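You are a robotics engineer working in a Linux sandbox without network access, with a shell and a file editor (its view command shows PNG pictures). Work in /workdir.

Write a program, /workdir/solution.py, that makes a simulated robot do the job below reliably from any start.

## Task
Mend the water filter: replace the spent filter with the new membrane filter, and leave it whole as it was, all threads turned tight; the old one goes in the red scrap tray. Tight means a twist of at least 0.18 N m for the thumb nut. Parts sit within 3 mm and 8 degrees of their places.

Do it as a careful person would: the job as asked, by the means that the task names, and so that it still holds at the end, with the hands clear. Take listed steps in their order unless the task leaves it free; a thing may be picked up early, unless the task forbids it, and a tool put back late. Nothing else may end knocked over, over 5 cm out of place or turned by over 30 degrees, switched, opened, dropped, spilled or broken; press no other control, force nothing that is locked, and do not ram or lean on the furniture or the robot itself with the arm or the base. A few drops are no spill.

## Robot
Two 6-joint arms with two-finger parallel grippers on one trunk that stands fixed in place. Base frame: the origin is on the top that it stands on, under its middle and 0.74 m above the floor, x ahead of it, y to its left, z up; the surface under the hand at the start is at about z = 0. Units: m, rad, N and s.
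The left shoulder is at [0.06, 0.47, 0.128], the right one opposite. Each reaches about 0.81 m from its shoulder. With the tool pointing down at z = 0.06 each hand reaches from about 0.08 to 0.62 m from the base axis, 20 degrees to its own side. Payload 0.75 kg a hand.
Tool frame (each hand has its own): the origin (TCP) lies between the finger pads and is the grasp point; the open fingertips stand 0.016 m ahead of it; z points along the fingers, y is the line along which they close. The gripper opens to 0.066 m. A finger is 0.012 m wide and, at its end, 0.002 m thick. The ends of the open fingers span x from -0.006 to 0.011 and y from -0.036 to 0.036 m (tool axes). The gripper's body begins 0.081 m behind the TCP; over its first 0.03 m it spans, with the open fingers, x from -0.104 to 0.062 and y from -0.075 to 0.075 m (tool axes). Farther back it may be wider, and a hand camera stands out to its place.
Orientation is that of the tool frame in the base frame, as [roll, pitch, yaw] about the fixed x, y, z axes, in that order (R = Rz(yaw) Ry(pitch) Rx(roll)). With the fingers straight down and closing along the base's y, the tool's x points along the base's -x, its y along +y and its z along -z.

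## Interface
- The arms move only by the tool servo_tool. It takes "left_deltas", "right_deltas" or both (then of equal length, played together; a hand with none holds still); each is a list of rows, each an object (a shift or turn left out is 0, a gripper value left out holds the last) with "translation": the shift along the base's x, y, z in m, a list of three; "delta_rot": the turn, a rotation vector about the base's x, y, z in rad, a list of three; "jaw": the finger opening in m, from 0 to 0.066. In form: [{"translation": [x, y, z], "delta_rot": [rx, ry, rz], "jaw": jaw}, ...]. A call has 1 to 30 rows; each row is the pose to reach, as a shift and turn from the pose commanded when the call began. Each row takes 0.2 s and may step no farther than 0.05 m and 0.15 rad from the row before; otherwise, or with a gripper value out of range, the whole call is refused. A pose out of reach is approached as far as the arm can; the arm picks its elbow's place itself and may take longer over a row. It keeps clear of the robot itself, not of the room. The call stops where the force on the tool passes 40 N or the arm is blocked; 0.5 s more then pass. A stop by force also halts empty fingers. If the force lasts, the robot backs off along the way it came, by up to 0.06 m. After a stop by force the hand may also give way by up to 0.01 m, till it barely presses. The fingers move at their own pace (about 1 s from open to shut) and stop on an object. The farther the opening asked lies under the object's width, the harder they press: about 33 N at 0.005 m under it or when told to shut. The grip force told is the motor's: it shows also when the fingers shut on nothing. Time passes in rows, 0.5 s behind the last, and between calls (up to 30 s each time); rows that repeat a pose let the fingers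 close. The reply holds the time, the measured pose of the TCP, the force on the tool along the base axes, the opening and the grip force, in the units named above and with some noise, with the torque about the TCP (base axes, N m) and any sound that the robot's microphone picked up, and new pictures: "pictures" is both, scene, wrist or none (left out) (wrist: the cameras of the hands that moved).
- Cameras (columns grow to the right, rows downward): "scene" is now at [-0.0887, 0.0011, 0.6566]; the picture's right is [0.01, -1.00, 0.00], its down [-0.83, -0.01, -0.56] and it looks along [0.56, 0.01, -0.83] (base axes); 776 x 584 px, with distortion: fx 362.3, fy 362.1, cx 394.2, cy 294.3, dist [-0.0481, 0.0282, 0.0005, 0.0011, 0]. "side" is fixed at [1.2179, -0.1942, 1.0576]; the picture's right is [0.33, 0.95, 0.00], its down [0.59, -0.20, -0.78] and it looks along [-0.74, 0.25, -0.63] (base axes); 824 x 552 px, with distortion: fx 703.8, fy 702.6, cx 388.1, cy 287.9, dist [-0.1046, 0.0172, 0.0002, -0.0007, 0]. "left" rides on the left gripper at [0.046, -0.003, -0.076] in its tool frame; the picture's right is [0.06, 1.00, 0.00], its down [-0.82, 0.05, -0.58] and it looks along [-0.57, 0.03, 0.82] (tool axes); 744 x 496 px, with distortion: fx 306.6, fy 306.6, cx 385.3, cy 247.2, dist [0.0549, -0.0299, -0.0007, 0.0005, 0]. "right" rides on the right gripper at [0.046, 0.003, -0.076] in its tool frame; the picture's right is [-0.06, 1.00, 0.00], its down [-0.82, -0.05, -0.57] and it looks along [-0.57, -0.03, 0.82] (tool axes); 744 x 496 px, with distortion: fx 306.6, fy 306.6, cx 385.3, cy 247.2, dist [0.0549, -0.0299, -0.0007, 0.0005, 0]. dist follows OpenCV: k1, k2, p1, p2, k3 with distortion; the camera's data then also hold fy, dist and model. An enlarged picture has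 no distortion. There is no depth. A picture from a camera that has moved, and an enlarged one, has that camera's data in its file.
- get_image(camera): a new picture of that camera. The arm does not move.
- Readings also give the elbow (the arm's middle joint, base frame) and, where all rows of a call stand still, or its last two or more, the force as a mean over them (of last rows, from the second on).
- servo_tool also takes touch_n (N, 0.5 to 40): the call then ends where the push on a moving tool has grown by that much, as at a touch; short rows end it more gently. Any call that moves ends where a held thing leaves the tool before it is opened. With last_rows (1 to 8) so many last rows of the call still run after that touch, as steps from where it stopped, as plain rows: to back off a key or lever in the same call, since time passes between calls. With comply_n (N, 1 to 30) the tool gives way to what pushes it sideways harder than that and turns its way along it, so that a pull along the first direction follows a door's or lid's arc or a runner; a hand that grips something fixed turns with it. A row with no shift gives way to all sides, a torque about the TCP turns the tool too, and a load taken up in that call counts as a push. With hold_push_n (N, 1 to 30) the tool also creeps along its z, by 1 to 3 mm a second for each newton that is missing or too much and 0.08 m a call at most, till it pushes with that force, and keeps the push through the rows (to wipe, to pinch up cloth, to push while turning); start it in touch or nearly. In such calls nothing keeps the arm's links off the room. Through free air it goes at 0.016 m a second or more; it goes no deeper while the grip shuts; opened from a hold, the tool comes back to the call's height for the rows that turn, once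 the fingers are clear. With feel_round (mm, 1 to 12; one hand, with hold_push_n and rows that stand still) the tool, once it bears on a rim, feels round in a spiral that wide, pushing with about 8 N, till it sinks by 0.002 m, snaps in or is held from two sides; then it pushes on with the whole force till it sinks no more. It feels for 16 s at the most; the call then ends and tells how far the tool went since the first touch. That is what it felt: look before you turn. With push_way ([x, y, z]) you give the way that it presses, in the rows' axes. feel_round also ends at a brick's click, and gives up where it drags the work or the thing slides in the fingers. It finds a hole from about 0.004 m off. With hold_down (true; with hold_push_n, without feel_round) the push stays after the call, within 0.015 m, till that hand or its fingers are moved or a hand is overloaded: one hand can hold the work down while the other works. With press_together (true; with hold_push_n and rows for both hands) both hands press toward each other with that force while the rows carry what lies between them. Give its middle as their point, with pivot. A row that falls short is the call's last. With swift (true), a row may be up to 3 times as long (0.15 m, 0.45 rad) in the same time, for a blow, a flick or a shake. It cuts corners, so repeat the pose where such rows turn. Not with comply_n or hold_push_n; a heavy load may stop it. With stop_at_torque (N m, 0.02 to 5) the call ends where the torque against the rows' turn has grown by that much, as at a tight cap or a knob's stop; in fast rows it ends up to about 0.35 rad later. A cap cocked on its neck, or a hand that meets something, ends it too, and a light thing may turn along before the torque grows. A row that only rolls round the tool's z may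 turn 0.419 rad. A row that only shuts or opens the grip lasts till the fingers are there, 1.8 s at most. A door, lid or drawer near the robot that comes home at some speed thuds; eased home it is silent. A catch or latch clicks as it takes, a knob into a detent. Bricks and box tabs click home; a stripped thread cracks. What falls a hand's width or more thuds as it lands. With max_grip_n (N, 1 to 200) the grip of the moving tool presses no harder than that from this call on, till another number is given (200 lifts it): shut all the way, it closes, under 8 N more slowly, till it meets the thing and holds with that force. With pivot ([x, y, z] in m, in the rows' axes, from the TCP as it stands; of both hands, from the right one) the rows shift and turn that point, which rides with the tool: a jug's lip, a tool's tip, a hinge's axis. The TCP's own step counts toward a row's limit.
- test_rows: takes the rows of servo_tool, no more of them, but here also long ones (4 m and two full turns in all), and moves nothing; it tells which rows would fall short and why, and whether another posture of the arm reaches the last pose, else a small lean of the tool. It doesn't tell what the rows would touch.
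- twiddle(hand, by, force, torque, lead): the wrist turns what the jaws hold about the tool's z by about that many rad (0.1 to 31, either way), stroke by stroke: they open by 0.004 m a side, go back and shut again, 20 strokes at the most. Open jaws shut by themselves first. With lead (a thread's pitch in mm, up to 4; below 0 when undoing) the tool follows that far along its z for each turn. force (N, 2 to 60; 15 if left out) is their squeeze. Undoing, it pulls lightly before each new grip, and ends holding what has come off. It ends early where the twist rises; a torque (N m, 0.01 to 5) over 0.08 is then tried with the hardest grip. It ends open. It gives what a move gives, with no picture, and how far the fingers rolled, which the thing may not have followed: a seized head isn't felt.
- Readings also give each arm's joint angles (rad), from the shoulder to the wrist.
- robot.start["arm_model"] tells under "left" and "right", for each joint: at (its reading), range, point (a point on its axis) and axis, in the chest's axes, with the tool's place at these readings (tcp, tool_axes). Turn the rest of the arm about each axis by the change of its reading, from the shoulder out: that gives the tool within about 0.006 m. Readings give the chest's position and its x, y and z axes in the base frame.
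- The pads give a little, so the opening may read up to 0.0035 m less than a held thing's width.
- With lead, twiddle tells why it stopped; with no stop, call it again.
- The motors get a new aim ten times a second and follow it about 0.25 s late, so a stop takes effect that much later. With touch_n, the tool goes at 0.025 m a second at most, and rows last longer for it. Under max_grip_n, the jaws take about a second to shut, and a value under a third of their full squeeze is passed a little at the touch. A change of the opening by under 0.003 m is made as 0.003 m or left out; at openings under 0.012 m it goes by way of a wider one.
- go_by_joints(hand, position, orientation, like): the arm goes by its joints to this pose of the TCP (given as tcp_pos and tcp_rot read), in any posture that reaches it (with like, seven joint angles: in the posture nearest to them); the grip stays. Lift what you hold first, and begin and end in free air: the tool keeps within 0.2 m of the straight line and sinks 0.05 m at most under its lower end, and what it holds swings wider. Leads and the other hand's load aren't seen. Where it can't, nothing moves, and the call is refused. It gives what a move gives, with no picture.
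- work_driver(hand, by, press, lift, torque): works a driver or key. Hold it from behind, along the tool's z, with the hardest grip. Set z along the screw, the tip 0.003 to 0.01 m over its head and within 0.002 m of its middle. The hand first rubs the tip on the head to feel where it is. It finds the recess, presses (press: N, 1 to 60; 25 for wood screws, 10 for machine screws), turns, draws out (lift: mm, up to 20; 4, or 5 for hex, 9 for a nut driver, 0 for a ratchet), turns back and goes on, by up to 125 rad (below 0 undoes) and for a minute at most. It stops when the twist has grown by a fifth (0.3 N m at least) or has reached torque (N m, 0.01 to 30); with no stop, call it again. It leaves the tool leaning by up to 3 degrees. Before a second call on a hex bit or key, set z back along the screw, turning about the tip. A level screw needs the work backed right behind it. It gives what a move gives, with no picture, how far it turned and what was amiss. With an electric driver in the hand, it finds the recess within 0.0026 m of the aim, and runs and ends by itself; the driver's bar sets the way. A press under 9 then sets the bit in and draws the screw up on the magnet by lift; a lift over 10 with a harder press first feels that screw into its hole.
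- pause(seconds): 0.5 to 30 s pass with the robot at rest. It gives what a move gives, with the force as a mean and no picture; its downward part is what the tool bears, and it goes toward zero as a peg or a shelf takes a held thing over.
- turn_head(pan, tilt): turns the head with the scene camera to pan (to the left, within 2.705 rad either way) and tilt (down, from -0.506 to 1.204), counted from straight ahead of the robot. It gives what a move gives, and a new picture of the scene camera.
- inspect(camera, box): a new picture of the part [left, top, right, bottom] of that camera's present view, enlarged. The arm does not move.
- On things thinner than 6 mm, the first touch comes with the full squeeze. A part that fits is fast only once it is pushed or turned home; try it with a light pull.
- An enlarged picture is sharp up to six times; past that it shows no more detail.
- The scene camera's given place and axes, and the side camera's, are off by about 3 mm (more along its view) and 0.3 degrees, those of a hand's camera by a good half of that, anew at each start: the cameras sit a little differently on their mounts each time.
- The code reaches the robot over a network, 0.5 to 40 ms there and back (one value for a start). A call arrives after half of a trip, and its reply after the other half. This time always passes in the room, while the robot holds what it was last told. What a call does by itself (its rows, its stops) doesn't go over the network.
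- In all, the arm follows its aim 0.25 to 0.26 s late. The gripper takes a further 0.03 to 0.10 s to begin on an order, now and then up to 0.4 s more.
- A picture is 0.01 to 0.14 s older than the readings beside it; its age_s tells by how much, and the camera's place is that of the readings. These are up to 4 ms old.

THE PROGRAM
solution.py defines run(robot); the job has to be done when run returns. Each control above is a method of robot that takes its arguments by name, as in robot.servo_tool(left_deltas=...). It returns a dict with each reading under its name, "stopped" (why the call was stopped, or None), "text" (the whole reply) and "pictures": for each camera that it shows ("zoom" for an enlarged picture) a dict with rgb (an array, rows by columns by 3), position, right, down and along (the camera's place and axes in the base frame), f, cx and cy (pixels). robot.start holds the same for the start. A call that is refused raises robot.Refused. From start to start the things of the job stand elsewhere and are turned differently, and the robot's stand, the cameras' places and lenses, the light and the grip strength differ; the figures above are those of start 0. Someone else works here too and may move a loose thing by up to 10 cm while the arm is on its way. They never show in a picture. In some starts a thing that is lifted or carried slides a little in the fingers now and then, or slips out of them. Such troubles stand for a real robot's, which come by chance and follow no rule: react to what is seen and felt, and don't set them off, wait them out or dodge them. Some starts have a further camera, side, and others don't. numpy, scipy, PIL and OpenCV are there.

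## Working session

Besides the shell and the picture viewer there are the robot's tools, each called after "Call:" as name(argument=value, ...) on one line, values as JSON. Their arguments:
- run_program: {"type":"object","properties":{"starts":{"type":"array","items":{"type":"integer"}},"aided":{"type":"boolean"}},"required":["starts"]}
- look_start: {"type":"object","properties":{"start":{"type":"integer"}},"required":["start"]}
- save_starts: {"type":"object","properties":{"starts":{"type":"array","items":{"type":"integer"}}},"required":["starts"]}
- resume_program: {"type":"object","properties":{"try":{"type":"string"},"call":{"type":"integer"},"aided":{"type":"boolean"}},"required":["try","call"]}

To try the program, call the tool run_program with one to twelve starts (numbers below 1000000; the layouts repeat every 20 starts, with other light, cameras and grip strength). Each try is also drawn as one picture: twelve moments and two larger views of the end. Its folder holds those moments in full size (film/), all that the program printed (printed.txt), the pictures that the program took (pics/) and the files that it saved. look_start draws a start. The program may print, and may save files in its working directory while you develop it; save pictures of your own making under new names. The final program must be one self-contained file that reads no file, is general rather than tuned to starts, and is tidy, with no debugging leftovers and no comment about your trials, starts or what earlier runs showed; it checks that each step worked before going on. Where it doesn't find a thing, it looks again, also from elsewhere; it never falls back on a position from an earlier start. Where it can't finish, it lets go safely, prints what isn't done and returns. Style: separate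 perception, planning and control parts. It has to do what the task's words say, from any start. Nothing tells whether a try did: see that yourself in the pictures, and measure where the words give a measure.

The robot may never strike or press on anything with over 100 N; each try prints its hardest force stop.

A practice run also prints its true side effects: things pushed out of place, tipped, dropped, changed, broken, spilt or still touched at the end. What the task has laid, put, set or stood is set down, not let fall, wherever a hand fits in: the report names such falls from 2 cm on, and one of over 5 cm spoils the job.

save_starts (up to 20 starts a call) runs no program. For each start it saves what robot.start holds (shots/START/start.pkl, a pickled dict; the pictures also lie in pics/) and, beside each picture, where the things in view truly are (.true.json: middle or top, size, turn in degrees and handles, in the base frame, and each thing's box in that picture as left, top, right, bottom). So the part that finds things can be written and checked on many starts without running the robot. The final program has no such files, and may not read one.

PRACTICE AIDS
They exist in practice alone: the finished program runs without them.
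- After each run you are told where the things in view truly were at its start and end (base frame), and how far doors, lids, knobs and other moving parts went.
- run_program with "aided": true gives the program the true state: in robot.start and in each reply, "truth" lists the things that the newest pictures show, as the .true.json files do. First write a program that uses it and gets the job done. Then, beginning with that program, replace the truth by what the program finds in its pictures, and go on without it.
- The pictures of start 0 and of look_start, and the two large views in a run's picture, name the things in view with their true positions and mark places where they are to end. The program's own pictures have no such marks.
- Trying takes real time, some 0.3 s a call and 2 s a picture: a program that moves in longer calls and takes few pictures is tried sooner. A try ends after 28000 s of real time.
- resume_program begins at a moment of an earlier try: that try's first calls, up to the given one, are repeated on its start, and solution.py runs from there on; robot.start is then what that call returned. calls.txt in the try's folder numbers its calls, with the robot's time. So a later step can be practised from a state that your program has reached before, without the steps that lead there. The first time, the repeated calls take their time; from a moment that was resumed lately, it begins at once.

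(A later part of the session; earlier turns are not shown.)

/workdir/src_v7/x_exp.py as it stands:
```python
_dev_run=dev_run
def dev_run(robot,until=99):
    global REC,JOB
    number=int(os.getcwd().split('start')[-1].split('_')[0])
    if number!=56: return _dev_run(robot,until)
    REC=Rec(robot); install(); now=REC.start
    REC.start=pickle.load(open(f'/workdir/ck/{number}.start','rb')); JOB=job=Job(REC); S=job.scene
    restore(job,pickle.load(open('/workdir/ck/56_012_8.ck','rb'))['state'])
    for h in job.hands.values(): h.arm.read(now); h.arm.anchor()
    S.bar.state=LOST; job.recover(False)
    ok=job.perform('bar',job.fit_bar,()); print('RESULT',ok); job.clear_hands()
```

```bash
cd /workdir; cat src/g_hand.py
```

```text
# ======================================================================================
# Control: a hand that sees. It looks, takes, carries, lines up, inserts and lets go
# ======================================================================================

def tolerance(aside, height, tilt, spin):
    return np.array([aside * MM, aside * MM, height * MM, tilt * DEG, tilt * DEG, spin * DEG])


ROUGH, FINE = tolerance(2.0, 2.5, 1.5, 2.0), tolerance(0.8, 1.3, 1.0, 1.0)
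GAP = 0.004
# Forces that are tried one after the other, in newtons
TOUCH, NUDGE, PULL = (3, 4.5), (3, 5, 8), (3, 5, 8, 12, 16)


class Hand:
    def __init__(self, robot, side, scene):
        self.side, self.scene = side, scene
        self.arm = Arm(robot, side, scene.arms)
        self.planner = Planner(scene, self.arm)
        self.camera = Camera(robot, side)
        self.mount = self.told_mount = inverse(self.arm.told(self.arm.joints)) @ self.camera.first_place
        self.held, self.hold, self.first_hold = None, None, None
        self.view, self.fingers, self.outlines = None, None, []
        self.home = pose((0.24, 0.37 * self.arm.sign, 0.30), pointing_down(0))

    def calibrate(self):
        """Finds how the camera sits on the hand from its picture of the open fingers."""
        view = self.camera.picture()
        view.place = self.told_mount.copy()
        fingers = Body("fingers", finger_solids(self.arm.width, traced=True))
        freedom = Freedom([view], view.place, [2 * MM, 2 * MM, 3 * MM] + [0.2 * DEG] * 3)
        if agreement(fit([(view, [fingers])], [freedom], (16, 8, 4, 2)), [fingers])[0] > 0.5:
            self.mount = view.place
        self.locate(view)

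    def look(self, *parts):
        """Takes a picture, and corrects the hand's place, the held part's and these parts' by it.
        Tells whether the surroundings were seen as expected."""
        return self.locate(self.camera.picture(), parts)

    def locate(self, view, parts=()):
        scene, chain = self.scene, self.arm.chain
        self.view, self.fingers = view, Body("fingers", finger_solids(self.arm.width))
        self.ride(self.arm.pose)
        bodies = scene.bodies() + scene.screens(self.arm) + [self.fingers]
        free = lambda: [self.freedom_of(part, part in parts) for part in scene.parts
                        if part.state == LOOSE or part is self.held or part in parts or part is scene.bar]
        riders = [self.fingers] + [self.held] * (self.held is not None)
        found = Sighting(scene, view, bodies, riders, chain.doubt(self.arm.joints), free).search()
        if found:
            if found.surprising:
                chain.distrust()
            chain.learn(self.arm.joints, self.fingers.place, found.cover)
            self.outlines, scene.rack_doubt = found.outlines, 0.5 * MM
        else:
            wanted = [self.freedom_of(part, True) for part in scene.parts if part is self.held or part in parts]
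            self.outlines = fit([(view, bodies)], wanted, (24, 12, 6, 3)) if wanted else []
        self.update_hold(bodies)
        return found is not None

    def update_hold(self, bodies):
        """Notes where the held part was seen; if it was not, searches for how far it has slid and swung."""
        part = self.held
        if part and not self.sees(part):
            pads, expected = self.fingers.place @ pose(PAD), self.fingers.place @ self.hold
            best = (0.5, expected)
            for swing in sorted(np.arange(-48, 50, 8) * DEG, key=abs):
                part.place = pads @ pose(rotation=turn(EY * swing)) @ inverse(pads) @ expected
                sweep(self.view, bodies, Freedom([part], pads, [2 * MM, 0, 6 * MM, 0, 4 * DEG, 0]), 40, [part])
                outlines = fit([(self.view, bodies)], [self.freedom_of(part, True)], (6, 3), [part])
                share, count = agreement(outlines, [part])
                if count >= 25 and share - 0.1 * (swing != 0) > best[0]:
                    best = (share, part.place)
                if best[0] > 0.7:
                    break
            part.place = best[1]
        self.hold = part and inverse(self.fingers.place) @ part.place

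    def ride(self, tool):
        """Puts all that moves with the hand where it is at this pose of the tool."""
        self.fingers.place, self.view.place = tool, tool @ self.mount
        if self.held:
            self.held.place = tool @ self.hold

    def freedom_of(self, part, wanted):
        if part is self.held:
            tool = self.fingers.place
            return Freedom([part], tool @ pose(PAD), [1.0 * MM, 0.5 * MM, 1.0 * MM, 1 * DEG, 2 * DEG, 1 * DEG])
        if part.state == HELD:
            return Freedom([part], part.place, [1.5 * MM, 0.3 * MM, 0.3 * MM, 0.1 * DEG, 0.3 * DEG, 0.3 * DEG])
        if part.state == LOOSE:
            doubt = 4 * MM if wanted else 0.5 * MM
            return level_freedom([part], part.centre, doubt, 0 if part.round and part.stands else 12 * doubt)
        if part in self.scene.in_slots():
            return Freedom([part], part.place, [0.5 * MM, 0.5 * MM, 0, 0.2 * DEG, 0.2 * DEG, 0])
        climb = 0.5 * MM * wanted
        return Freedom([part], part.place, [0.5 * MM, 0.5 * MM, climb, 0, 0, 0 if part.round else 0.2 * DEG])

    def sees(self, part):
        share, count = agreement(self.outlines, [part])
        return share > 0.35 and count >= 12

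    def confirm(self, part):
        """Makes sure that the last picture, or else a new one, shows a part in its place."""
        if not self.sees(part):
            self.look(part)
        if not self.sees(part):
            part.state = LOST
            raise Trouble(f"the {part.name} is not seen in its place")

    def where(self):
        """The place of the held part."""
        self.held.place = self.arm.pose @ self.hold
        return self.held.place

    def height(self):
        return self.where()[2, 3]

    def load(self, jaw=None):
        return self.planner.load(max(self.arm.width, jaw or 0), self.held, self.hold)

    def go(self, goal, jaw=None):
        """Travels to a pose of the tool, clear of everything."""
        self.arm.follow(self.planner.route(goal, self.load(jaw)), jaw)
        self.check()

    def rest(self):
        if norm((self.home - self.arm.pose)[:3, 3]) > 0.03:
            self.go(self.home)

    def look_at(self, point, headings, *parts):
        viewpoint = self.planner.viewpoint(point, headings, self.load())
        if norm(difference(viewpoint, self.arm.pose) * np.repeat([1, 0.1], 3)) > 0.012:
            self.go(viewpoint)
        return self.look(*parts)

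    @property
    def snapped(self):
        """Whether the part that the hand last lifted has since been heard to snap home."""
        return "snap" in self.arm.heard

    @property
    def holds(self):
        """Whether the fingers' opening suits the held part."""
        return abs(self.arm.width - self.held.grasp.width + 0.003) < 0.006

    @property
    def swung(self):
        """Whether the held part has turned so far in the fingers that it had better be taken afresh."""
        return norm(difference(self.hold, self.first_hold)[3:]) > 6 * DEG

    def check(self):
        """Makes sure that the held part is still between the fingers."""
        part = self.held
        if part and not self.holds:
            self.open(LOST)
            raise Trouble(f"the {part.name} is not in the fingers")

    def steer(self, goal, point, within, look):
        """Looks and corrects till a point of the tool is where goal() has it; goal() uses the last look()."""
        for _ in range(4):
            look()
            miss = np.abs(self.arm.miss(goal(), point, within)[0]).max()
            if miss > 8:
                self.arm.move(goal())
            else:
                self.arm.settle(goal(), point, within)
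                self.check()
                if miss < 5:
                    return

    def surround(self, part, grip, shut=False):
        """Brings the open fingers down on both sides of a part, or the shut ones down on it."""
        if grip is None:
            raise Trouble(f"the {self.side} hand has no grip on the {part.name}")
        goal = lambda height: drawn_back(part.place @ grip, height)
        above = 0.011 + np.max((apply(part.place, part.points) - apply(goal(0), PAD)) @ (goal(1) - goal(0))[:3, 3])
        self.go(goal(max(HOVER, above)), 0 if shut else part.grasp.width + FINGER_ROOM)
        self.look(part)
        self.confirm(part)
        self.arm.move(goal(above), 0.08)
        self.steer(lambda: goal(above), PAD, ROUGH, lambda: self.look(part))
        self.confirm(part)
        self.arm.move(goal(0))
        self.arm.settle(goal(0), PAD, FINE)

    def close_on(self, part):
        self.arm.grip(0)
        self.arm.lag.new_load()
        hold = inverse(self.arm.pose) @ part.place
        self.held, self.hold = part, shifted(hold, -EY * apply(hold, EZ * part.grasp.height)[1])
        self.first_hold, part.state = self.hold, HELD
        self.check()

    def take(self, part, grip):
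        self.surround(part, grip)
        self.close_on(part)
        self.draw_out()

    def drag(self, bar, hook, shift):
        """Slides the bar, with the shut fingertips pressed lightly into one of its holes; they have play there."""
        self.surround(bar, hook, shut=True)
        hooked = raised(bar.place @ hook, -0.008)
        self.arm.move(hooked, 0.02, free=False)
        bar.place, bar.state = shifted(bar.place, shift), LOST
        self.arm.move(shifted(hooked, shift + 0.008 * unit(shift)), 0.03, free=False)
        self.retreat()

    def open(self, state):
        part = self.held
        self.where()
        self.arm.grip(part.grasp.width + FINGER_ROOM)
        self.arm.lag.new_load()
        self.held, self.hold, part.state = None, None, state

    def retreat(self):
        goal = self.planner.way_out(self.held is not None)
        if goal is not None:
            self.arm.move(goal, 0.08)

    def carry(self, place):
        self.go(place @ inverse(self.hold))

    def bring(self, place, speed=0.05, free=True):
        """Moves the held part straight to a place."""
        self.arm.move(place @ inverse(self.hold), speed, free=free)
        self.check()

    def line_up(self, place, within, look):
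        """Brings the held part to where place() has it."""
        self.steer(lambda: place() @ inverse(self.hold), self.hold[:3, 3], within, look)

    def press(self, level, forces, stall=0.2 * MM):
        """Pushes or pulls the held part towards a height, with the next force each time that it moves by
        less than 'stall' for each newton. Tells whether it got there or snapped home."""
        way = np.sign(level - self.height())
        for force in forces:
            for _ in range(10):
                before = self.height()
                self.arm.push(way * force * EZ)
                self.check()
                moved = way * (self.height() - before)
                if way * (self.held.level(way) - level) > 0 or (way < 0 and self.snapped):
                    return True
                if moved < stall * force:
                    break
        return False

    def draw_out(self):
        """Lifts the held part straight out of its seat, or off the top that it stands on."""
        part, start = self.held, self.where()
        self.scene.rack_doubt = 2 * MM
        stages = 3 if self.scene.engaged(part) else 1
        for rise in np.linspace(0, lift_of(part), stages + 1)[1:]:
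            self.bring(raised(start, rise), 0.03 if stages > 1 else 0.05, free=False)
            level = start[2, 3] + rise - 0.006
            if self.height() < level and not self.press(level, PULL):
                raise Trouble(f"the {part.name} is stuck")
        self.arm.heard = ""
        self.look()

    def set_down(self, place, *parts):
        """Sets the held part on a flat top, at place(), lets go, and sees where it stands."""
        self.carry(raised(place(), HOVER))
        self.look(*parts)
        for other in parts:
            self.confirm(other)
        self.bring(raised(place(), GAP))
        self.line_up(lambda: raised(place(), GAP), ROUGH, self.look)
        self.press(place()[2, 3] - 0.008, TOUCH)
        self.leave(place()[2, 3], LOOSE)

    def leave(self, height, state):
        """Lets go of a part that stands at this height, draws back and looks at it."""
        part = self.held
        self.open(state)
        part.place = upright((*part.place[:2, 3], height), yaw_of(part.place))
        self.retreat()
        self.look(part)

    def feel_in(self, place, look):
        """Lines the held part up over its seat, place(), and dabs it down till it begins to enter."""
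        part, entry = self.held, self.held.entry
        over = lambda gap: raised(place(), entry.height + gap - place()[2, 3])
        spin = entry.play / 2 / entry.span / DEG if entry.span else 1.5
        within = tolerance(entry.play / 2 / MM, 1.5, 0.5 if part is self.scene.bar else 0.8, spin)
        groping = Groping(entry)
        self.carry(over(0.025))
        if not look() and not look():
            raise Trouble("the rack is not seen in its place")
        for attempt in range(14):
            step = groping.next_step()
            goal = lambda: self.arm.before_push(nudged(over(0), step), GAP)
            self.bring(goal(), free=attempt == 0)
            self.line_up(goal, within, look)
            self.scene.rack_doubt = 1 * MM
            sank = self.press(entry.height - 0.004, TOUCH, stall=0.05 * MM)
            tried = difference(self.where(), place())
            if sank:
                self.look()
                if self.scene.engaged(part):
                    return
            if self.swung:
                raise Trouble(f"the {part.name} has swung in the fingers")
            groping.missed(tried)
        raise Trouble(f"the {part.name} does not go in")

    def push_home(self, place, forces):
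        """Lowers a part that has begun to enter to the height of its seat, and presses it on."""
        home = place[2, 3]
        seat = upright((*self.where()[:2, 3], home), yaw_of(self.where()))
        while self.height() > home + 0.006 and not self.snapped:
            level = self.height() - 0.004
            self.bring(raised(seat, max(level - home - 0.005, 0.002)), free=False)
            if self.height() > level and not self.press(level, NUDGE):
                break
        self.press(home - 0.004, forces)
        self.look()
        if self.height() > home + 0.002:
            part = self.held
            self.draw_out()
            raise Trouble(f"the {part.name} does not go home")

    def back_off(self):
        """Gets free after a trouble: leaves a part that is in its seat there, and rises into free air."""
        if self.held:
            self.arm.grip(0)
            self.where()
            if not self.holds or self.scene.engaged(self.held):
                self.open(FITTED if self.holds else LOST)
        if self.arm.pose[2, 3] < self.home[2, 3] - HOVER:
            self.retreat()
        if not self.arm.anchored:
            self.arm.anchor()
```

```bash
cd /workdir; cat src/h_job.py src/i_run.py
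```

```text
# ======================================================================================
# The job. Each step can be begun again from wherever a trouble has left it
# ======================================================================================

# Forces in newtons, twists in newton metres
UNDO_PULL, THREAD_PUSH = 3.0, 2.5
LINK_PUSH = (4, 6, 8, 10, 12, 14, 17, 20, 24)
BEARING_TWIST, ENOUGH_TWIST, AMPLE_TWIST = 0.12, 0.24, 0.32
ATTEMPTS = 6


class Job:
    def __init__(self, robot):
        self.scene = Scene()
        self.head = Camera(robot, "scene")
        self.hands = {side: Hand(robot, side, self.scene) for side in SIDES}
        self.bar_room = []

    def steps(self):
        return [("look the kit over", self.prepare, ()),
                ("pull the right pipe link off", self.pull_link, ("right",)),
                ("pull the left pipe link off", self.pull_link, ("left",)),
                ("unscrew the left thumb nut", self.unscrew_nut, ("left",)),
                ("unscrew the right thumb nut", self.unscrew_nut, ("right",)),
                ("lift the clamp bar off", self.lift_bar, ()),
                ("put the spent filter in the scrap tray", self.scrap_filter, ()),
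                ("put the new filter in", self.fit_filter, ()),
                ("turn its label to the front", self.align_label, ()),
                ("put the clamp bar back", self.fit_bar, ()),
                ("put the right thumb nut on", self.fit_nut, ("right",)),
                ("screw the right thumb nut tight", self.screw_nut, ("right",)),
                ("put the left thumb nut on", self.fit_nut, ("left",)),
                ("screw the left thumb nut tight", self.screw_nut, ("left",)),
                ("push the left pipe link on", self.fit_link, ("left",)),
                ("push the right pipe link on", self.fit_link, ("right",)),
                ("clear the hands", self.clear_hands, ())]

    def perform(self, text, step, arguments):
        """Does a step, with a fresh look at everything after each trouble. Tells whether it worked."""
        for attempt in range(ATTEMPTS):
            try:
                if attempt:
                    self.recover(empty_handed=attempt % 2 == 0)
                step(*arguments)
                return True
            except Trouble as trouble:
                print(f"While trying to {text}: {trouble}.")
        return False

    # ---- Keeping track of things ----

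    def close_up(self, part):
        """An enlarged picture from the head of all round a part's last place, down to the table."""
        view, points = self.head.picture(), apply(part.place, part.points)
        self.scene.register(view)
        low, high = (points.min(0) - 0.12) * (1, 1, 0), points.max(0) + (0.12, 0.12, 0)
        pixels = view.pixels_of(grid(*np.c_[low, high]))
        first = np.clip(pixels.min(0), 0, view.size - 100)
        box = np.r_[first, np.clip(pixels.max(0), first + 100, view.size)].astype(int).tolist()
        enlarged = self.head.enlarged(box)
        enlarged.place = view.place
        return enlarged

    def sight_rack(self, hand, height, *parts):
        """Has a hand look along the rack from its own end, from this much higher than it needs to be."""
        rack, sign = self.scene.rack.place, hand.arm.sign
        point = apply(rack, (0, sign * (STUD_Y + 0.07), STUD_TOP + height))
        return hand.look_at(point, [yaw_of(rack) - sign * np.pi / 2], *parts)

    def survey(self):
        """Finds the rack from the head, and gives that picture."""
        view = self.head.picture()
        if not self.scene.survey(view):
            raise Trouble("the rack is not seen")
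        return view

    def prepare(self):
        scene = self.scene
        try:
            view = self.survey()
        except Trouble:
            for hand in self.hands.values():
                hand.arm.move(hand.home, TRAVEL_SPEED)
            view = self.survey()
        for part, y in ((scene.tray, -RING_Y), (scene.fresh, RING_Y)):
            part.place = scene.board.place @ pose((0, y, MAT_TOP))
        scene.find(view, scene.tray)
        for hand in self.hands.values():
            hand.calibrate()
            hand.arm.anchor()
        for hand in self.hands.values():
            seen = self.sight_rack(hand, 0.05)
            hand.rest()
            hand.look()
            if not seen:
                raise Trouble(f"the {hand.side} hand does not see the rack")
        self.search(scene.tray)
        self.search(scene.fresh)
        planner = self.hands["right"].planner
        grip = planner.grip(scene.bar, [scene.bar.place], np.pi / 2)
        if grip is None:
            raise Trouble("the clamp bar is out of reach")
        self.bar_room = [scene.bar.stand_in(planner.parking(scene.bar, grip))]

    def recover(self, empty_handed):
        """Gets the hands free and finds everything anew; what they hold may be put down, to be taken afresh."""
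        scene = self.scene
        for hand in self.hands.values():
            hand.back_off()
        self.clear_hands()
        self.survey()
        for part in scene.parts:
            if part.state == LOST:
                self.search(part)
        for hand in self.hands.values():
            if hand.held and empty_handed:
                self.park(hand)

    def views(self, part):
        """Pictures of a part's last place from the head and from the hands, and then of the whole table."""
        point = part.centre
        yield self.close_up(part)
        for hand in self.hands_near(point):
            for heading in (0, -hand.arm.sign * np.pi / 2, hand.arm.sign * np.pi / 2):
                try:
                    self.use(hand.side).look_at(np.r_[point[:2], max(point[2], 0.16)], [heading])
                except Trouble:
                    continue
                yield hand.view
        self.clear_hands()
        view = self.head.picture()
        self.scene.register(view)
        yield view

    def search(self, part):
        """Finds a part that has gone from its place."""
        for view in self.views(part):
            if self.scene.find(view, part):
                if part is self.scene.fresh:
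                    self.scene.label_votes[:] = 0
                    self.scene.read_label(view)
                return
        raise Trouble(f"the {part.name} is nowhere to be seen")

    # ---- Handling parts ----

    def use(self, side):
        """The hand of this side, with the other one out of its way."""
        self.hands["left" if side == "right" else "right"].rest()
        return self.hands[side]

    def hands_near(self, point):
        return sorted(self.hands.values(), key=lambda hand: -hand.arm.sign * point[1])

    def clear_hands(self):
        for hand in self.hands.values():
            hand.rest()

    def fetch(self, hand, part, heading, *places):
        """Has the hand take a part and lift it clear, with a grip that also serves at these places."""
        if hand.held is not part:
            grip = lambda: hand.planner.grip(part, [part.place, *places], heading)
            for _ in range(ATTEMPTS):
                if part.state != LOOSE or (part.stands and grip() is not None):
                    break
                self.move_aside(part)
            self.use(hand.side).take(part, grip())

    def move_aside(self, part):
        """Takes a part that is awkwardly placed with any hand and grip, and stands it where it is handy."""
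        for hand in self.hands_near(part.centre):
            grip = hand.planner.grip(part, [part.place], hand.planner.outward_heading(part.centre), awkward=True)
            if grip is not None and hand.held is None:
                self.use(hand.side).take(part, grip)
                return self.park(hand)
        if part is not self.scene.bar:
            raise Trouble(f"neither hand has a grip on the {part.name}")
        self.drag_bar()

    def drag_bar(self):
        """Drags the bar out of a place where there is no room to grip it."""
        bar, hands = self.scene.bar, self.hands_near(self.scene.bar.centre)
        shift = next(hands[0].planner.slides(bar), None)
        for hand in hands * (shift is not None):
            hook = hand.planner.hook(bar, shift)
            if hook is not None:
                self.use(hand.side).drag(bar, hook, shift)
                hand.rest()
                return self.search(bar)
        raise Trouble("the clamp bar can be neither gripped nor dragged")

    def park(self, hand):
        scene, part = self.scene, hand.held
        taken = [scene.spent.stand_in(scene.tray.place)] + self.bar_room * (part is not scene.bar)
        place = hand.planner.parking(part, inverse(hand.hold), taken)
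        hand.set_down(lambda: place)

    def insert(self, hand, part, place, heading, forces, look):
        """Takes a part to its seat, place(), which look() helps to find, and presses it home."""
        if part.state == FITTED:
            hand.surround(part, hand.planner.grip(part, [part.place], heading))
            hand.close_on(part)
        else:
            if hand.held is part and hand.swung:
                self.park(hand)
            self.fetch(hand, part, heading, place())
            hand.feel_in(place, look)
        hand.push_home(place(), forces)

    def release(self, hand, height):
        """Lets go of a part in its seat, and sees that it sits there."""
        part = hand.held
        hand.leave(height, FITTED)
        hand.confirm(part)

    # ---- The thumb nuts ----

    def on_stud(self, side, height):
        height = np.clip(height, NUT_Z, THREAD_Z)
        return upright((*self.scene.studs[side].place[:2, 3], height), yaw_of(self.scene.nuts[side].place))

    def over_stud(self, side, height):
        """The tool's pose on the stud's axis, with the pads at a nut that is this high; the roll stays."""
        place = (*self.scene.studs[side].place[:2, 3], height + self.scene.nuts[side].grasp.height)
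        return pose(place, pointing_down(heading_of(self.hands[side].arm.pose))) @ pose(-EZ * PAD[2])

    def reach_nut(self, side):
        hand, nut = self.hands[side], self.scene.nuts[side]
        hand.surround(nut, pose(EZ * nut.grasp.height, pointing_down(-yaw_of(nut.place))) @ pose(-EZ * PAD[2]))

    def regrip_nut(self, side, winding):
        """Turns the open fingers round the nut to where a stroke begins, centres them and shuts them."""
        hand, nut = self.hands[side], self.scene.nuts[side]
        goal = lambda: self.over_stud(side, max(nut.place[2, 3], NUT_Z))
        hand.arm.settle(goal(), EZ * PAD[2], tolerance(3.0, 2.0, 3.0, 20))
        hand.arm.wind(winding, dwell=2)
        hand.steer(goal, EZ * PAD[2], tolerance(1.0, 1.5, 1.5, 20), lambda: hand.look(nut))
        hand.close_on(nut)

    def unscrew_nut(self, side):
        hand, nut = self.use(side), self.scene.nuts[side]
        if nut.state == FITTED:
            self.reach_nut(side)
            for _ in range(16):
                self.regrip_nut(side, ROLL_RANGE)
                before = hand.height()
                hand.arm.wind(-ROLL_RANGE, UNDO_PULL * EZ)
                if hand.press(before + 0.007, [5]):
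                    break
                hand.open(FITTED)
                nut.place = self.on_stud(side, before + THREAD_LEAD * ROLL_RANGE / np.pi)
            else:
                raise Trouble(f"the {nut.name} does not come off")
            hand.arm.move(self.over_stud(side, STUD_TOP + 0.025))
            hand.look()
        if hand.held:
            self.park(hand)

    def fit_nut(self, side):
        hand, nut = self.use(side), self.scene.nuts[side]
        if nut.state != FITTED:
            self.insert(hand, nut, lambda: self.on_stud(side, THREAD_Z), 0.0, TOUCH, hand.look)
            self.release(hand, THREAD_Z)

    def run_down(self, hand):
        """Turns the held nut clockwise, bit by bit, till the wrist's range ends or the nut bears on
        something. Tells whether it does."""
        arm = hand.arm
        push = THREAD_PUSH if hand.height() > THREAD_Z - THREAD_LEAD else 1.0
        steps = 5 if hand.height() > NUT_Z + 2 * THREAD_LEAD else 20
        for winding in np.linspace(-ROLL_RANGE, ROLL_RANGE, steps + 1)[1:]:
            arm.wind(winding, -push * EZ, dwell=1)
            hand.check()
            if arm.twist() > BEARING_TWIST:
                return True
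        return False

    def tighten(self, hand):
        """Twists the held nut harder and harder, till the twist is ample. Tells the greatest twist that
        it bore for two steps running."""
        arm, twist, borne = hand.arm, 0.0, 0.0
        for winding in arm.winding + np.arange(1, 17) * 0.03:
            arm.wind(winding, dwell=2)
            hand.check()
            twist, borne = arm.twist(), max(borne, min(twist, arm.twist()))
            if borne > AMPLE_TWIST:
                break
        return borne

    def screw_nut(self, side):
        hand, nut = self.use(side), self.scene.nuts[side]
        self.reach_nut(side)
        bears = False
        for _ in range(16):
            self.regrip_nut(side, -ROLL_RANGE)
            before = hand.height()
            twist = self.tighten(hand) if bears else 0.0
            bears = twist > BEARING_TWIST or self.run_down(hand)
            turns = (hand.arm.winding + ROLL_RANGE) / (2 * np.pi)
            hand.open(FITTED)
            nut.place = self.on_stud(side, before - THREAD_LEAD * turns)
            if twist > ENOUGH_TWIST:
                break
        else:
            raise Trouble(f"the {nut.name} does not get tight")
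        hand.retreat()
        hand.look(nut)
        hand.confirm(nut)
        if nut.place[2, 3] > NUT_Z + 0.002:
            raise Trouble(f"the {nut.name} is jammed above the bar")
        print(f"The {nut.name} is tight: {twist:.2f} N m.")

    # ---- The links, the bar and the filters ----

    def pull_link(self, side):
        hand, link = self.use(side), self.scene.links[side]
        if link.state != LOOSE:
            self.fetch(hand, link, -hand.arm.sign * np.pi / 2)
            self.park(hand)

    def lift_bar(self):
        hand, bar = self.use("right"), self.scene.bar
        if bar.state != LOOSE:
            self.fetch(hand, bar, np.pi / 2)
            self.park(hand)

    def scrap_filter(self):
        hand, spent, tray = self.use("left"), self.scene.spent, self.scene.tray
        if spent.state != LOOSE or not self.scene.in_tray(spent):
            self.fetch(hand, spent, -np.pi / 3)
            yaw = yaw_of(hand.where())
            hand.set_down(lambda: upright(tray.place[:3, 3] + EZ * TRAY_FLOOR, yaw), tray)
            hand.confirm(spent)

    def study_label(self, hand, aside):
        """Looks at an edge of the new filter's label from close by and from this far aside of the label's middle.
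        Tells whether that shows which way it faces."""
        fresh = self.scene.fresh
        for edges in ((1, -1), (-1, 1)):
            hand.look_at(apply(fresh.place, EZ * FILTER_HEIGHT), yaw_of(fresh.place) + np.array(edges) * aside, fresh)
            hand.confirm(fresh)
            if self.scene.read_label(hand.view) < 3 * DEG:
                return True
        return False

    def fit_filter(self):
        hand, fresh = self.use("right"), self.scene.fresh
        if fresh.state == LOOSE:
            if not fresh.stands:
                self.move_aside(fresh)
            self.study_label(self.use("right"), LABEL_HALF_ANGLE)
        self.insert(hand, fresh, lambda: self.scene.seat_of(fresh), 0.0, NUDGE, hand.look)
        self.release(hand, FOOT_Z)

    def align_label(self):
        """The filter may have turned in the fingers on its way; if so, it is turned in its seat."""
        scene, hand, fresh = self.scene, self.use("right"), self.scene.fresh
        for _ in range(3):
            if fresh.state != FITTED:
                self.fit_filter()
            scene.label_votes[:] = 0
            seat = scene.seat_of(fresh)
            if not self.study_label(hand, 55 * DEG) or abs(wrapped(yaw_of(fresh.place) - yaw_of(seat))) < 3.5 * DEG:
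                return
            hand.surround(fresh, hand.planner.grip(fresh, [fresh.place, seat], 0.0))
            hand.close_on(fresh)
            hand.bring(upright(hand.where()[:3, 3], yaw_of(seat)), free=False)
            self.release(hand, FOOT_Z)

    def watch_bar(self):
        """The bar hides the rack from the hand that holds it, so the other hand sights it against the stud."""
        holder, watcher, bar = self.hands["right"], self.hands["left"], self.scene.bar
        holder.look()
        seen = self.sight_rack(watcher, 0, bar)
        if seen and watcher.sees(bar):
            holder.hold = inverse(holder.arm.pose) @ bar.place
        return seen

    def fit_bar(self):
        hand, studs = self.use("right"), self.scene.studs
        place = lambda: across(studs["left"].place[:3, 3], studs["right"].place[:3, 3], BAR_Z)
        self.insert(hand, self.scene.bar, place, np.pi / 2, NUDGE, self.watch_bar)
        self.release(hand, BAR_Z)

    def fit_link(self, side):
        hand, link, filters = self.use(side), self.scene.links[side], self.scene.in_slots()
        pair = filters[:2] if side == "left" else filters[2:]
        place = lambda: across(*(apply(part.place, EZ * FILTER_HEIGHT) for part in pair), LINK_Z)
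        if link.state != FITTED or not hand.snapped:
            self.insert(hand, link, place, -hand.arm.sign * np.pi / 2, LINK_PUSH, lambda: hand.look(*pair))
            if not hand.snapped and hand.press(hand.height() + 0.004, PULL[:1]):
                raise Trouble(f"the {link.name} is not fast")
            self.release(hand, LINK_Z)

    def give_up(self):
        """Puts down what the hands hold, and draws them back."""
        for hand in self.hands.values():
            for action in (hand.back_off, lambda: hand.held and self.park(hand), hand.rest):
                try:
                    action()
                except Trouble as trouble:
                    print(f"While letting go: {trouble}.")


def run(robot):
    job = Job(robot)
    steps = job.steps()
    for number, step in enumerate(steps):
        if not job.perform(*step):
            job.give_up()
            print("Not done: " + "; ".join(text for text, _, _ in steps[number:]) + ".")
            return
    print("The water filter is mended.")
```

```bash
cd /workdir; cat src/b_kit.py; cat src/z_dev.py; cat src/x_exp.py
```

```text
# ======================================================================================
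# The kit and the fingers: what they look like. The rack's frame has its y along the row
# of filters and z = 0 on the table; a part's frame is at the middle of its underside
# ======================================================================================

# name: redness, blueness, their spreads, least and greatest brightness (see colour_features)
MATERIALS = {
    "unknown": (0.0, 0.0, 9.0, 9.0, 0.0, 9.0),
    "hidden": (0.0, 0.0, 9.0, 9.0, 0.0, 9.0),
    "table": (0.04, -0.10, 0.09, 0.14, 4.7, 5.6),
    "mat": (-0.23, 0.25, 0.12, 0.12, 4.0, 5.25),
    "base": (-0.10, 0.05, 0.08, 0.08, 4.1, 5.2),
    "steel": (0.0, 0.03, 0.09, 0.09, 4.2, 5.6),
    "screw": (0.0, 0.0, 0.10, 0.11, 3.8, 5.6),
    "black": (0.0, 0.02, 0.14, 0.14, 2.5, 4.3),
    "white": (0.0, -0.01, 0.07, 0.08, 5.1, 5.6),
    "seal": (-0.6, 0.5, 0.35, 0.25, 4.5, 5.5),
    "blue": (-0.6, 0.5, 0.35, 0.25, 4.4, 5.5),
    "green": (-0.75, -0.45, 0.35, 0.2, 4.1, 5.3),
    "brown": (0.45, -0.55, 0.18, 0.3, 3.9, 5.2),
    "stained": (0.09, -0.07, 0.09, 0.10, 4.4, 5.5),
    "yellow": (0.13, -0.95, 0.12, 0.42, 4.7, 5.6),
    "cork": (0.35, -0.45, 0.16, 0.22, 4.3, 5.4),
    "red": (1.05, -0.05, 0.35, 0.18, 4.3, 5.5),
}
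MATERIAL = {name: number for number, name in enumerate(MATERIALS)}
MATERIAL_TABLE = np.array(list(MATERIALS.values()), np.float32)
# The redness and blueness of the table and of the mat in plain light, and the least brightness of each
PLAIN_COLOURS = (((0.013, -0.063), 4.85), ((-0.173, 0.178), 4.2))
SPENT, FRESH = "brown", "yellow"
FITTED_COLOURS = ("white", "blue", SPENT, "green")

MAT_SIZE, MAT_TOP = np.array([0.3058, 0.6756]), 0.009
RING_Y, RING_RADIUS, RING_TOP = -0.2602, 0.030, 0.0227
PITCH, STUD_Y, STUD_TOP, BASE_TOP = 0.063, 0.150, 0.176, 0.0422
FOOT_Z, FILTER_RADIUS, FILTER_SHOULDER, FILTER_HEIGHT, NIPPLE_RADIUS = 0.023, 0.024, 0.125, 0.149, 0.008
LABEL_HEIGHTS, LABEL_HALF_ANGLE = (0.040, 0.100), 79 * DEG
BAR_Z, BAR_SIZE = 0.1482, (0.0371, 0.3355, 0.009)
NUT_Z, NUT_RADIUS, NUT_HEIGHT, THREAD_Z, THREAD_LEAD = 0.1572, 0.0147, 0.017, 0.165, 0.00125
LINK_Z, PIPE_Z, PIPE_RADIUS = 0.158, 0.0256, 0.0075
TRAY_SIZE, TRAY_FLOOR = (0.1996, 0.104, 0.035), 0.004
SLOT_YS = PITCH * np.array([1.5, 0.5, -0.5, -1.5])


def board_solids():
    return [block(*MAT_SIZE + 0.08, -0.01, 0, "table", traced=False),
            block(*MAT_SIZE + 0.004, 0, MAT_TOP - 0.0002, "table", traced=False),
            block(*MAT_SIZE, MAT_TOP - 0.0002, MAT_TOP, "mat"),
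            Round([(RING_RADIUS, MAT_TOP), (RING_RADIUS, RING_TOP)], "cork", pose((0, RING_Y, 0)))]


def mast_foot_solids():
    return [Round([(0.062, 0), (0.062, 0.04)], "hidden", pose((0.02, 0, 0)), False)]


def rack_solids():
    solids = [block(0.0913, 0.3438, MAT_TOP, 0.0110, "hidden", traced=False),
              block(0.0913, 0.3438, 0.0110, 0.0112, "steel"),
              block(0.083, 0.335, 0.0112, BASE_TOP, "base", traced=False)]
    return solids + [Round([(0.007, BASE_TOP), (0.007, BAR_Z)], "steel", pose((0, y, 0))) for y in (-STUD_Y, STUD_Y)]


def stud_solids():
    length = STUD_TOP - BAR_Z
    return [Round([(0.004, 0), (0.004, length - MM), (0.003, length)], "screw")]


def filter_solids(colour):
    radius, top, nipple = FILTER_RADIUS, FILTER_SHOULDER, NIPPLE_RADIUS
    return [Round([(radius - 0.0042, 0), (radius, 0.0042), (radius, BASE_TOP - FOOT_Z), (radius, top - 0.0042),
                   (radius - 0.0042, top)], colour, label=LABEL_HEIGHTS),
            Round([(nipple, top), (nipple, FILTER_HEIGHT - 0.0027), (nipple - 0.0015, FILTER_HEIGHT)],
                  "stained" if colour == SPENT else "white")]


def bar_solids():
    top = BAR_SIZE[2]
    holes = [(y, 0.0092) for y in SLOT_YS] + [(-STUD_Y, 0.0052), (STUD_Y, 0.0052)]
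    return [block(*BAR_SIZE[:2], 0, top, "steel")] + [
        Round([(radius, top), (radius, top + 0.0001)], "unknown", pose((0, y, 0))) for y, radius in holes]


def nut_solids():
    return [Round([(0.0070, 0), (0.0070, 0.003)], "black", traced=False),
            Round([(0.0135, 0.003), (NUT_RADIUS, 0.0055), (NUT_RADIUS, 0.0160), (0.0139, NUT_HEIGHT)], "black")]


def link_solids():
    solids = [Round([(PIPE_RADIUS, -PITCH / 2), (PIPE_RADIUS, PITCH / 2)], "white",
                    pose((0, 0, PIPE_Z), turn(EX * np.pi / 2)))]
    for y in (-PITCH / 2, PITCH / 2):
        solids.append(Round([(0.0125, 0.0046), (0.0125, 0.031), (0.0097, 0.034)], "white", pose((0, y, 0))))
        solids.append(Round([(0.01245, 0), (0.01245, 0.0046)], "seal", pose((0, y, 0))))
    return solids


def tray_solids():
    length, width, height = TRAY_SIZE
    return [Hull([(sx * (length / 2 - a - taper), sy * (width / 2 - b - taper), z) for sx in (-1, 1) for sy in (-1, 1)
                  for a, b in ((0.006, 0), (0, 0.006)) for z, taper in ((0, 0.002), (height, 0))], "red")]


BLADE = np.array([(8.7, 0.2, 16.7), (-1.4, -0.1, 15.95), (-22.3, 5.65, -42.2), (15.6, 17.7, -19.9)]) * MM


def on_both_fingers(corners, opening, material, traced=False):
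    return [Hull((corners + (0, opening / 2, 0)) * (1, side, 1), material, traced) for side in (-1, 1)]


def finger_solids(opening, traced=False):
    """The fingers as the hand's camera sees them, in the tool's frame; only the blades have a known outline."""
    back = np.array([(8, 3, 9), (-1, 2, 10), (19, 7, -27), (19, 60, -27), (24, 7, -81), (24, 60, -81),
                     (-24, 7, -42), (-30, 7, -81), (-30, 60, -81)]) * MM
    return (on_both_fingers(BLADE, opening, "black" if traced else "hidden", traced)
            + on_both_fingers(back[2:] if traced else back, opening, "hidden"))


def finger_bulk(opening):
    """The room that the fingers need."""
    corners = np.vstack([BLADE, grid([-0.030, 0.024], [0, 0.042], [-0.081]), grid([-0.003, 0.010], [0.003], [0.016])])
    return on_both_fingers(corners, opening, "hidden")


def gripper_solids():
    """The gripper's body and its camera, in the tool's frame."""
    return [block(0.166, 0.150, -0.20, -0.081, "hidden", (-0.021, 0), False),
            block(0.055, 0.050, -0.10, -0.064, "hidden", (0.055, 0), False)]


import pickle, time, os, glob, traceback
def fmt(v,k=1e3): return '['+' '.join('%.1f'%(x*k) for x in np.ravel(v))+']'
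def fpose(e): return fmt(e[:3])+fmt(e[3:],1/DEG)
class Rec:
    def __init__(s, robot):
        s._r=robot; s.start=robot.start; s.Refused=robot.Refused; s.n=0; s.tag=''; s.t0=time.time(); s.clock=robot.start['clock']; s.truth=None
        s._keep('start',{},robot.start)
    def _keep(s,name,kw,r):
        q={k:v for k,v in r.items() if k!='pictures'}
        q['pictures']={c:{k:(v if k!='rgb' else cv2.imencode('.png',v)[1]) for k,v in p.items()} for c,p in (r.get('pictures') or {}).items()}
        with open('log.pkl','ab') as f: pickle.dump((s.n,s.tag,name,kw,q),f)
        s.last=r; s.clock=r.get('clock',s.clock)
        if r.get('pictures'): s.truth=r.get('truth')
    def __getattr__(s,name):
        def call(**kw):
            r=getattr(s._r,name)(**kw); s.n+=1
            s._keep(name,kw,r)
            if r.get('stopped') or r.get('heard'): T('     !!',name,r.get('stopped'),r.get('heard'))
            return r
        return call
REC=None; JOB=None
def T(*a):
    with open('trace.txt','a') as f: print('#%d t%.0f'%(REC.n,REC.clock),*a,file=f)
import builtins
def print(*a,**k):
    builtins.print(*a,**k)
    if not k and REC: T('PRINT',*a)
def state(job):
    S=job.scene
    d=dict(colours=[p.material for p in S.filters],board=S.board.place,rack=S.rack.place,parts={p.name:(p.place,p.state) for p in S.parts},
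           scene={k:v for k,v in vars(S).items() if isinstance(v,(float,int,np.ndarray))},room=[b.place for b in job.bar_room],
           job={k:v for k,v in vars(job).items() if isinstance(v,(float,int,np.ndarray,set))})
    for side,h in job.hands.items():
        plain=lambda o:{k:v for k,v in vars(o).items() if isinstance(v,(float,bool,str,np.ndarray))}
        d[side]=dict(hand=plain(h),held=h.held and h.held.name,arm=plain(h.arm),chain=plain(h.arm.chain),lag=plain(h.arm.lag))
    return d
def restore(job,d):
    S=job.scene; S.stock(d['colours']); S.board.place=d['board']; S.rack.place=d['rack']; vars(S).update(d['scene']); vars(job).update(d.get('job',{}))
    for p in S.parts: p.place,p.state=d['parts'][p.name]
    job.bar_room=[S.bar.stand_in(p) for p in d['room']]
    for side,h in job.hands.items():
        e=d[side]; h.hold=None; vars(h).update(e['hand']); h.held=([p for p in S.parts if p.name==e['held']]+[None])[0]
        vars(h.arm).update(e['arm']); vars(h.arm.chain).update(e['chain']); vars(h.arm.lag).update(e['lag'])
TRUE={'spent filter':'spent filter','new filter':'new membrane filter','clamp bar':'clamp bar','scrap tray':'red scrap tray','white filter':'sediment filter','blue filter':'carbon filter','green filter':'polishing filter'}
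def vs_truth(part):
    name=TRUE.get(part.name) or part.name.split(' ',1)[1]
    tr=[t for t in REC.truth or [] if t['name']==name]; rk=[t for t in REC.truth or [] if t['name']=='blue kit board']
    if not tr or not rk: return part.name+':-'
    c=part.centre-np.r_[JOB.scene.board.place[:2,3]-rk[0]['centre'][:2],0]
    t=min(tr,key=lambda t:norm(np.array(t['centre'])-c))
    return '%s err%s z%.1f tilt %.1f/%s'%(part.name,fmt(c-t['centre']),part.place[2,3]*1e3,part.tilt/DEG,t['tilt'])+('' if part.round and 'filter' not in name else ' yaw %.1f/%.0f'%(yaw_of(part.place)/DEG,t['yaw']+90))
def hook(cls,name,after):
    f=getattr(cls,name)
    def g(s,*a,**k):
        arm=s.arm if hasattr(s,'arm') else s
        pre=arm.pose if hasattr(arm,'pose') else None
        if name=='locate':
            with open('looks.pkl','ab') as fh: pickle.dump((REC.n,s.side,[p.name for p in (a[1] if len(a)>1 else ())],state(JOB)),fh)
        r=f(s,*a,**k); after(s,a,k,r,pre); return r
    setattr(cls,name,g)
def a_locate(h,a,k,r,pre):
    S=h.scene; parts=list(a[1] if len(a)>1 else ())+[h.held]*(h.held is not None)
    T(h.side[0],'look',r,'%.2f/%d'%agreement(h.outlines,[b for b in S.bodies() if b is not h.held]),'corr',fpose(difference(h.arm.pose,pre)),'|',*['%s %.2f/%d;'%(vs_truth(p),*agreement(h.outlines,[p])) for p in parts],
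      *(['hold',fpose(difference(h.hold,h.hold0))] if h.held and getattr(h,'hold0',None) is not None else []))
def rel(arm): return fmt(arm.pose[:3,3]-JOB.scene.rack.place[:3,3])
def install():
    hook(Hand,'locate',a_locate)
    hook(Arm,'move',lambda s,a,k,r,p:T(s.side[0],'move',rel(s),'miss',fpose(difference(a[0],s.pose))))
    hook(Arm,'settle',lambda s,a,k,r,p:T(s.side[0],'settle',fpose(difference(a[0]@pose(a[1]),p@pose(a[1]))),'->',fpose(difference(a[0]@pose(a[1]),s.pose@pose(a[1])))))
    hook(Arm,'push',lambda s,a,k,r,p:T(s.side[0],'push',a[0][2],'moved',fpose(difference(s.pose,p)),rel(s),'F',REC.last.get(s.side+'_force'),'w',s.width))
    hook(Arm,'grip',lambda s,a,k,r,p:T(s.side[0],'grip',a,'moved',fpose(difference(s.pose,p)),'w',s.width))
    hook(Arm,'wind',lambda s,a,k,r,p:T(s.side[0],'wind %.2f'%a[0],'lag %.1f'%((a[0]-s.winding)*1e3),'Tz',s.torque[2],'twist %.3f'%s.twist(),'moved',fmt((s.pose-p)[:3,3]),rel(s),'w',s.width))
    hook(Groping,'missed',lambda s,a,k,r,p:T('   MISSED',fpose(a[0])))
    hook(Scene,'find',lambda s,a,k,r,p:T('   find',r,a[1].state,vs_truth(a[1])))
    hook(Scene,'read_label',lambda s,a,k,r,p:T('   label +-%.0f'%(r/DEG),vs_truth(s.fresh)))
    hook(Job,'recover',lambda s,a,k,r,p:T('   recovered'))
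    hook(Hand,'go',lambda s,a,k,r,p:T(s.side[0],'go',rel(s.arm),'miss',fpose(difference(a[0],s.arm.pose)),'q',s.arm.joints.round(2),'lean %.0f'%(angle_between(-s.arm.pose[:3,2],EZ)/DEG)))
    hook(Hand,'close_on',lambda s,a,k,r,p:setattr(s,'hold0',s.hold))
def dev_run(robot,until=99):
    global REC,JOB
    REC=Rec(robot); install(); first=0
    number=int(os.getcwd().split('start')[-1].split('_')[0]); os.makedirs('/workdir/ck',exist_ok=True)
    if robot.start['clock']>0.5:
        cks=[pickle.load(open(f,'rb')) for f in glob.glob(f'/workdir/ck/{number}_*.ck')]
        key=lambda c:abs(c['clock']-robot.start['clock'])+1e3*norm(np.array(c['at'])-np.r_[robot.start['left_tcp_pos'],robot.start['right_tcp_pos']])
        ck=min(cks,key=key); print('resume',ck['step'],ck['n'],key(ck))
        REC.start=pickle.load(open(f'/workdir/ck/{number}.start','rb')); JOB=Job(REC); restore(JOB,ck['state']); first=ck['step']; REC.n=ck['n']
    else:
        pickle.dump(dict(robot.start),open(f'/workdir/ck/{number}.start','wb')); JOB=Job(REC)
    for k,(text,step,args) in list(enumerate(JOB.steps()))[first:until]:
        T('=====',k,text)
        try: ok=JOB.perform(text,step,args)
        except Exception as e:
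            T(traceback.format_exc()); print('CRASH',k,text,repr(e)); break
        if not ok: print('FAILED',k,text); JOB.give_up(); break
        if k in (16,): REC.get_image(camera='scene')
        r=REC.pause(seconds=0.5)
        pickle.dump(dict(step=k+1,n=REC.n,clock=r['clock'],at=np.r_[r['left_tcp_pos'],r['right_tcp_pos']],state=state(JOB)),open(f'/workdir/ck/{number}_{os.path.basename(os.getcwd())[:3]}_{k+1}.ck','wb'))
        T('checkpoint',k+1)
    print('calls',REC.n,'clock',REC.clock,'real %.0f'%(time.time()-REC.t0))
DROPS={0:[('new filter',7,9),('clamp bar',5,5)],1:[('spent filter',6,7),('clamp bar',9,6)],2:[('right pipe link',1,6),('new filter',7,11)],3:[('left pipe link',2,6),('spent filter',6,10),('clamp bar',5,6)],
       4:[('new filter',7,7),('right pipe link',15,6)],5:[('spent filter',6,5),('left pipe link',14,6),('left thumb nut',3,6)]}
PLAN=[]; STEP=[0]
_ga=Rec.__getattr__
def _servo(s,**kw):
    k=s.__dict__.pop('drop',None)
    key=[x for x in kw if x.endswith('deltas')][0]
    if k is None or len(kw[key])<5: return _ga(s,'servo_tool')(**kw)
    k=min(k,len(kw[key])-3); rows=[dict(r) for r in kw[key][:k+2]]; rows[k-1]['jaw']=min(0.066,JOB.hands[key[:-7]].arm.width+0.02)
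    r=dict(_ga(s,'servo_tool')(**{key:rows})); r['stopped']='stopped (test drop in row %d of %d)'%(k,len(kw[key])); T('   !! TEST DROP'); return r
Rec.servo_tool=_servo
_carry=Hand.carry
def carry(h,place):
    for d in list(PLAN):
        if d[0]==h.held.name and d[1]==STEP[0]: PLAN.remove(d); REC.drop=d[2]; break
    _carry(h,place)
Hand.carry=carry
def dev_run(robot,until=99):
    global REC,JOB
    REC=Rec(robot); install()
    number=int(os.getcwd().split('start')[-1].split('_')[0]); PLAN[:]=DROPS[number%6]
    pickle.dump(dict(robot.start),open(f'/workdir/ck/{number}.start','wb')); JOB=Job(REC)
    for k,(text,step,args) in enumerate(JOB.steps()):
        if k in (10,11,13) or (k==12 and number%6!=5): continue
        STEP[0]=k; T('=====',k,text)
        try: ok=JOB.perform(text,step,args)
        except Exception as e:
            T(traceback.format_exc()); print('CRASH',k,text,repr(e)); break
        if not ok:
            print('FAILED',k,text); JOB.give_up()
            if k not in (6,12,14): break
        r=REC.pause(seconds=0.5)
        pickle.dump(dict(step=k+1,n=REC.n,clock=r['clock'],at=np.r_[r['left_tcp_pos'],r['right_tcp_pos']],state=state(JOB)),open(f'/workdir/ck/{number}_{os.path.basename(os.getcwd())[:3]}_{k+1}.ck','wb'))
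    print('calls',REC.n,'clock',REC.clock,'real %.0f'%(time.time()-REC.t0))
```

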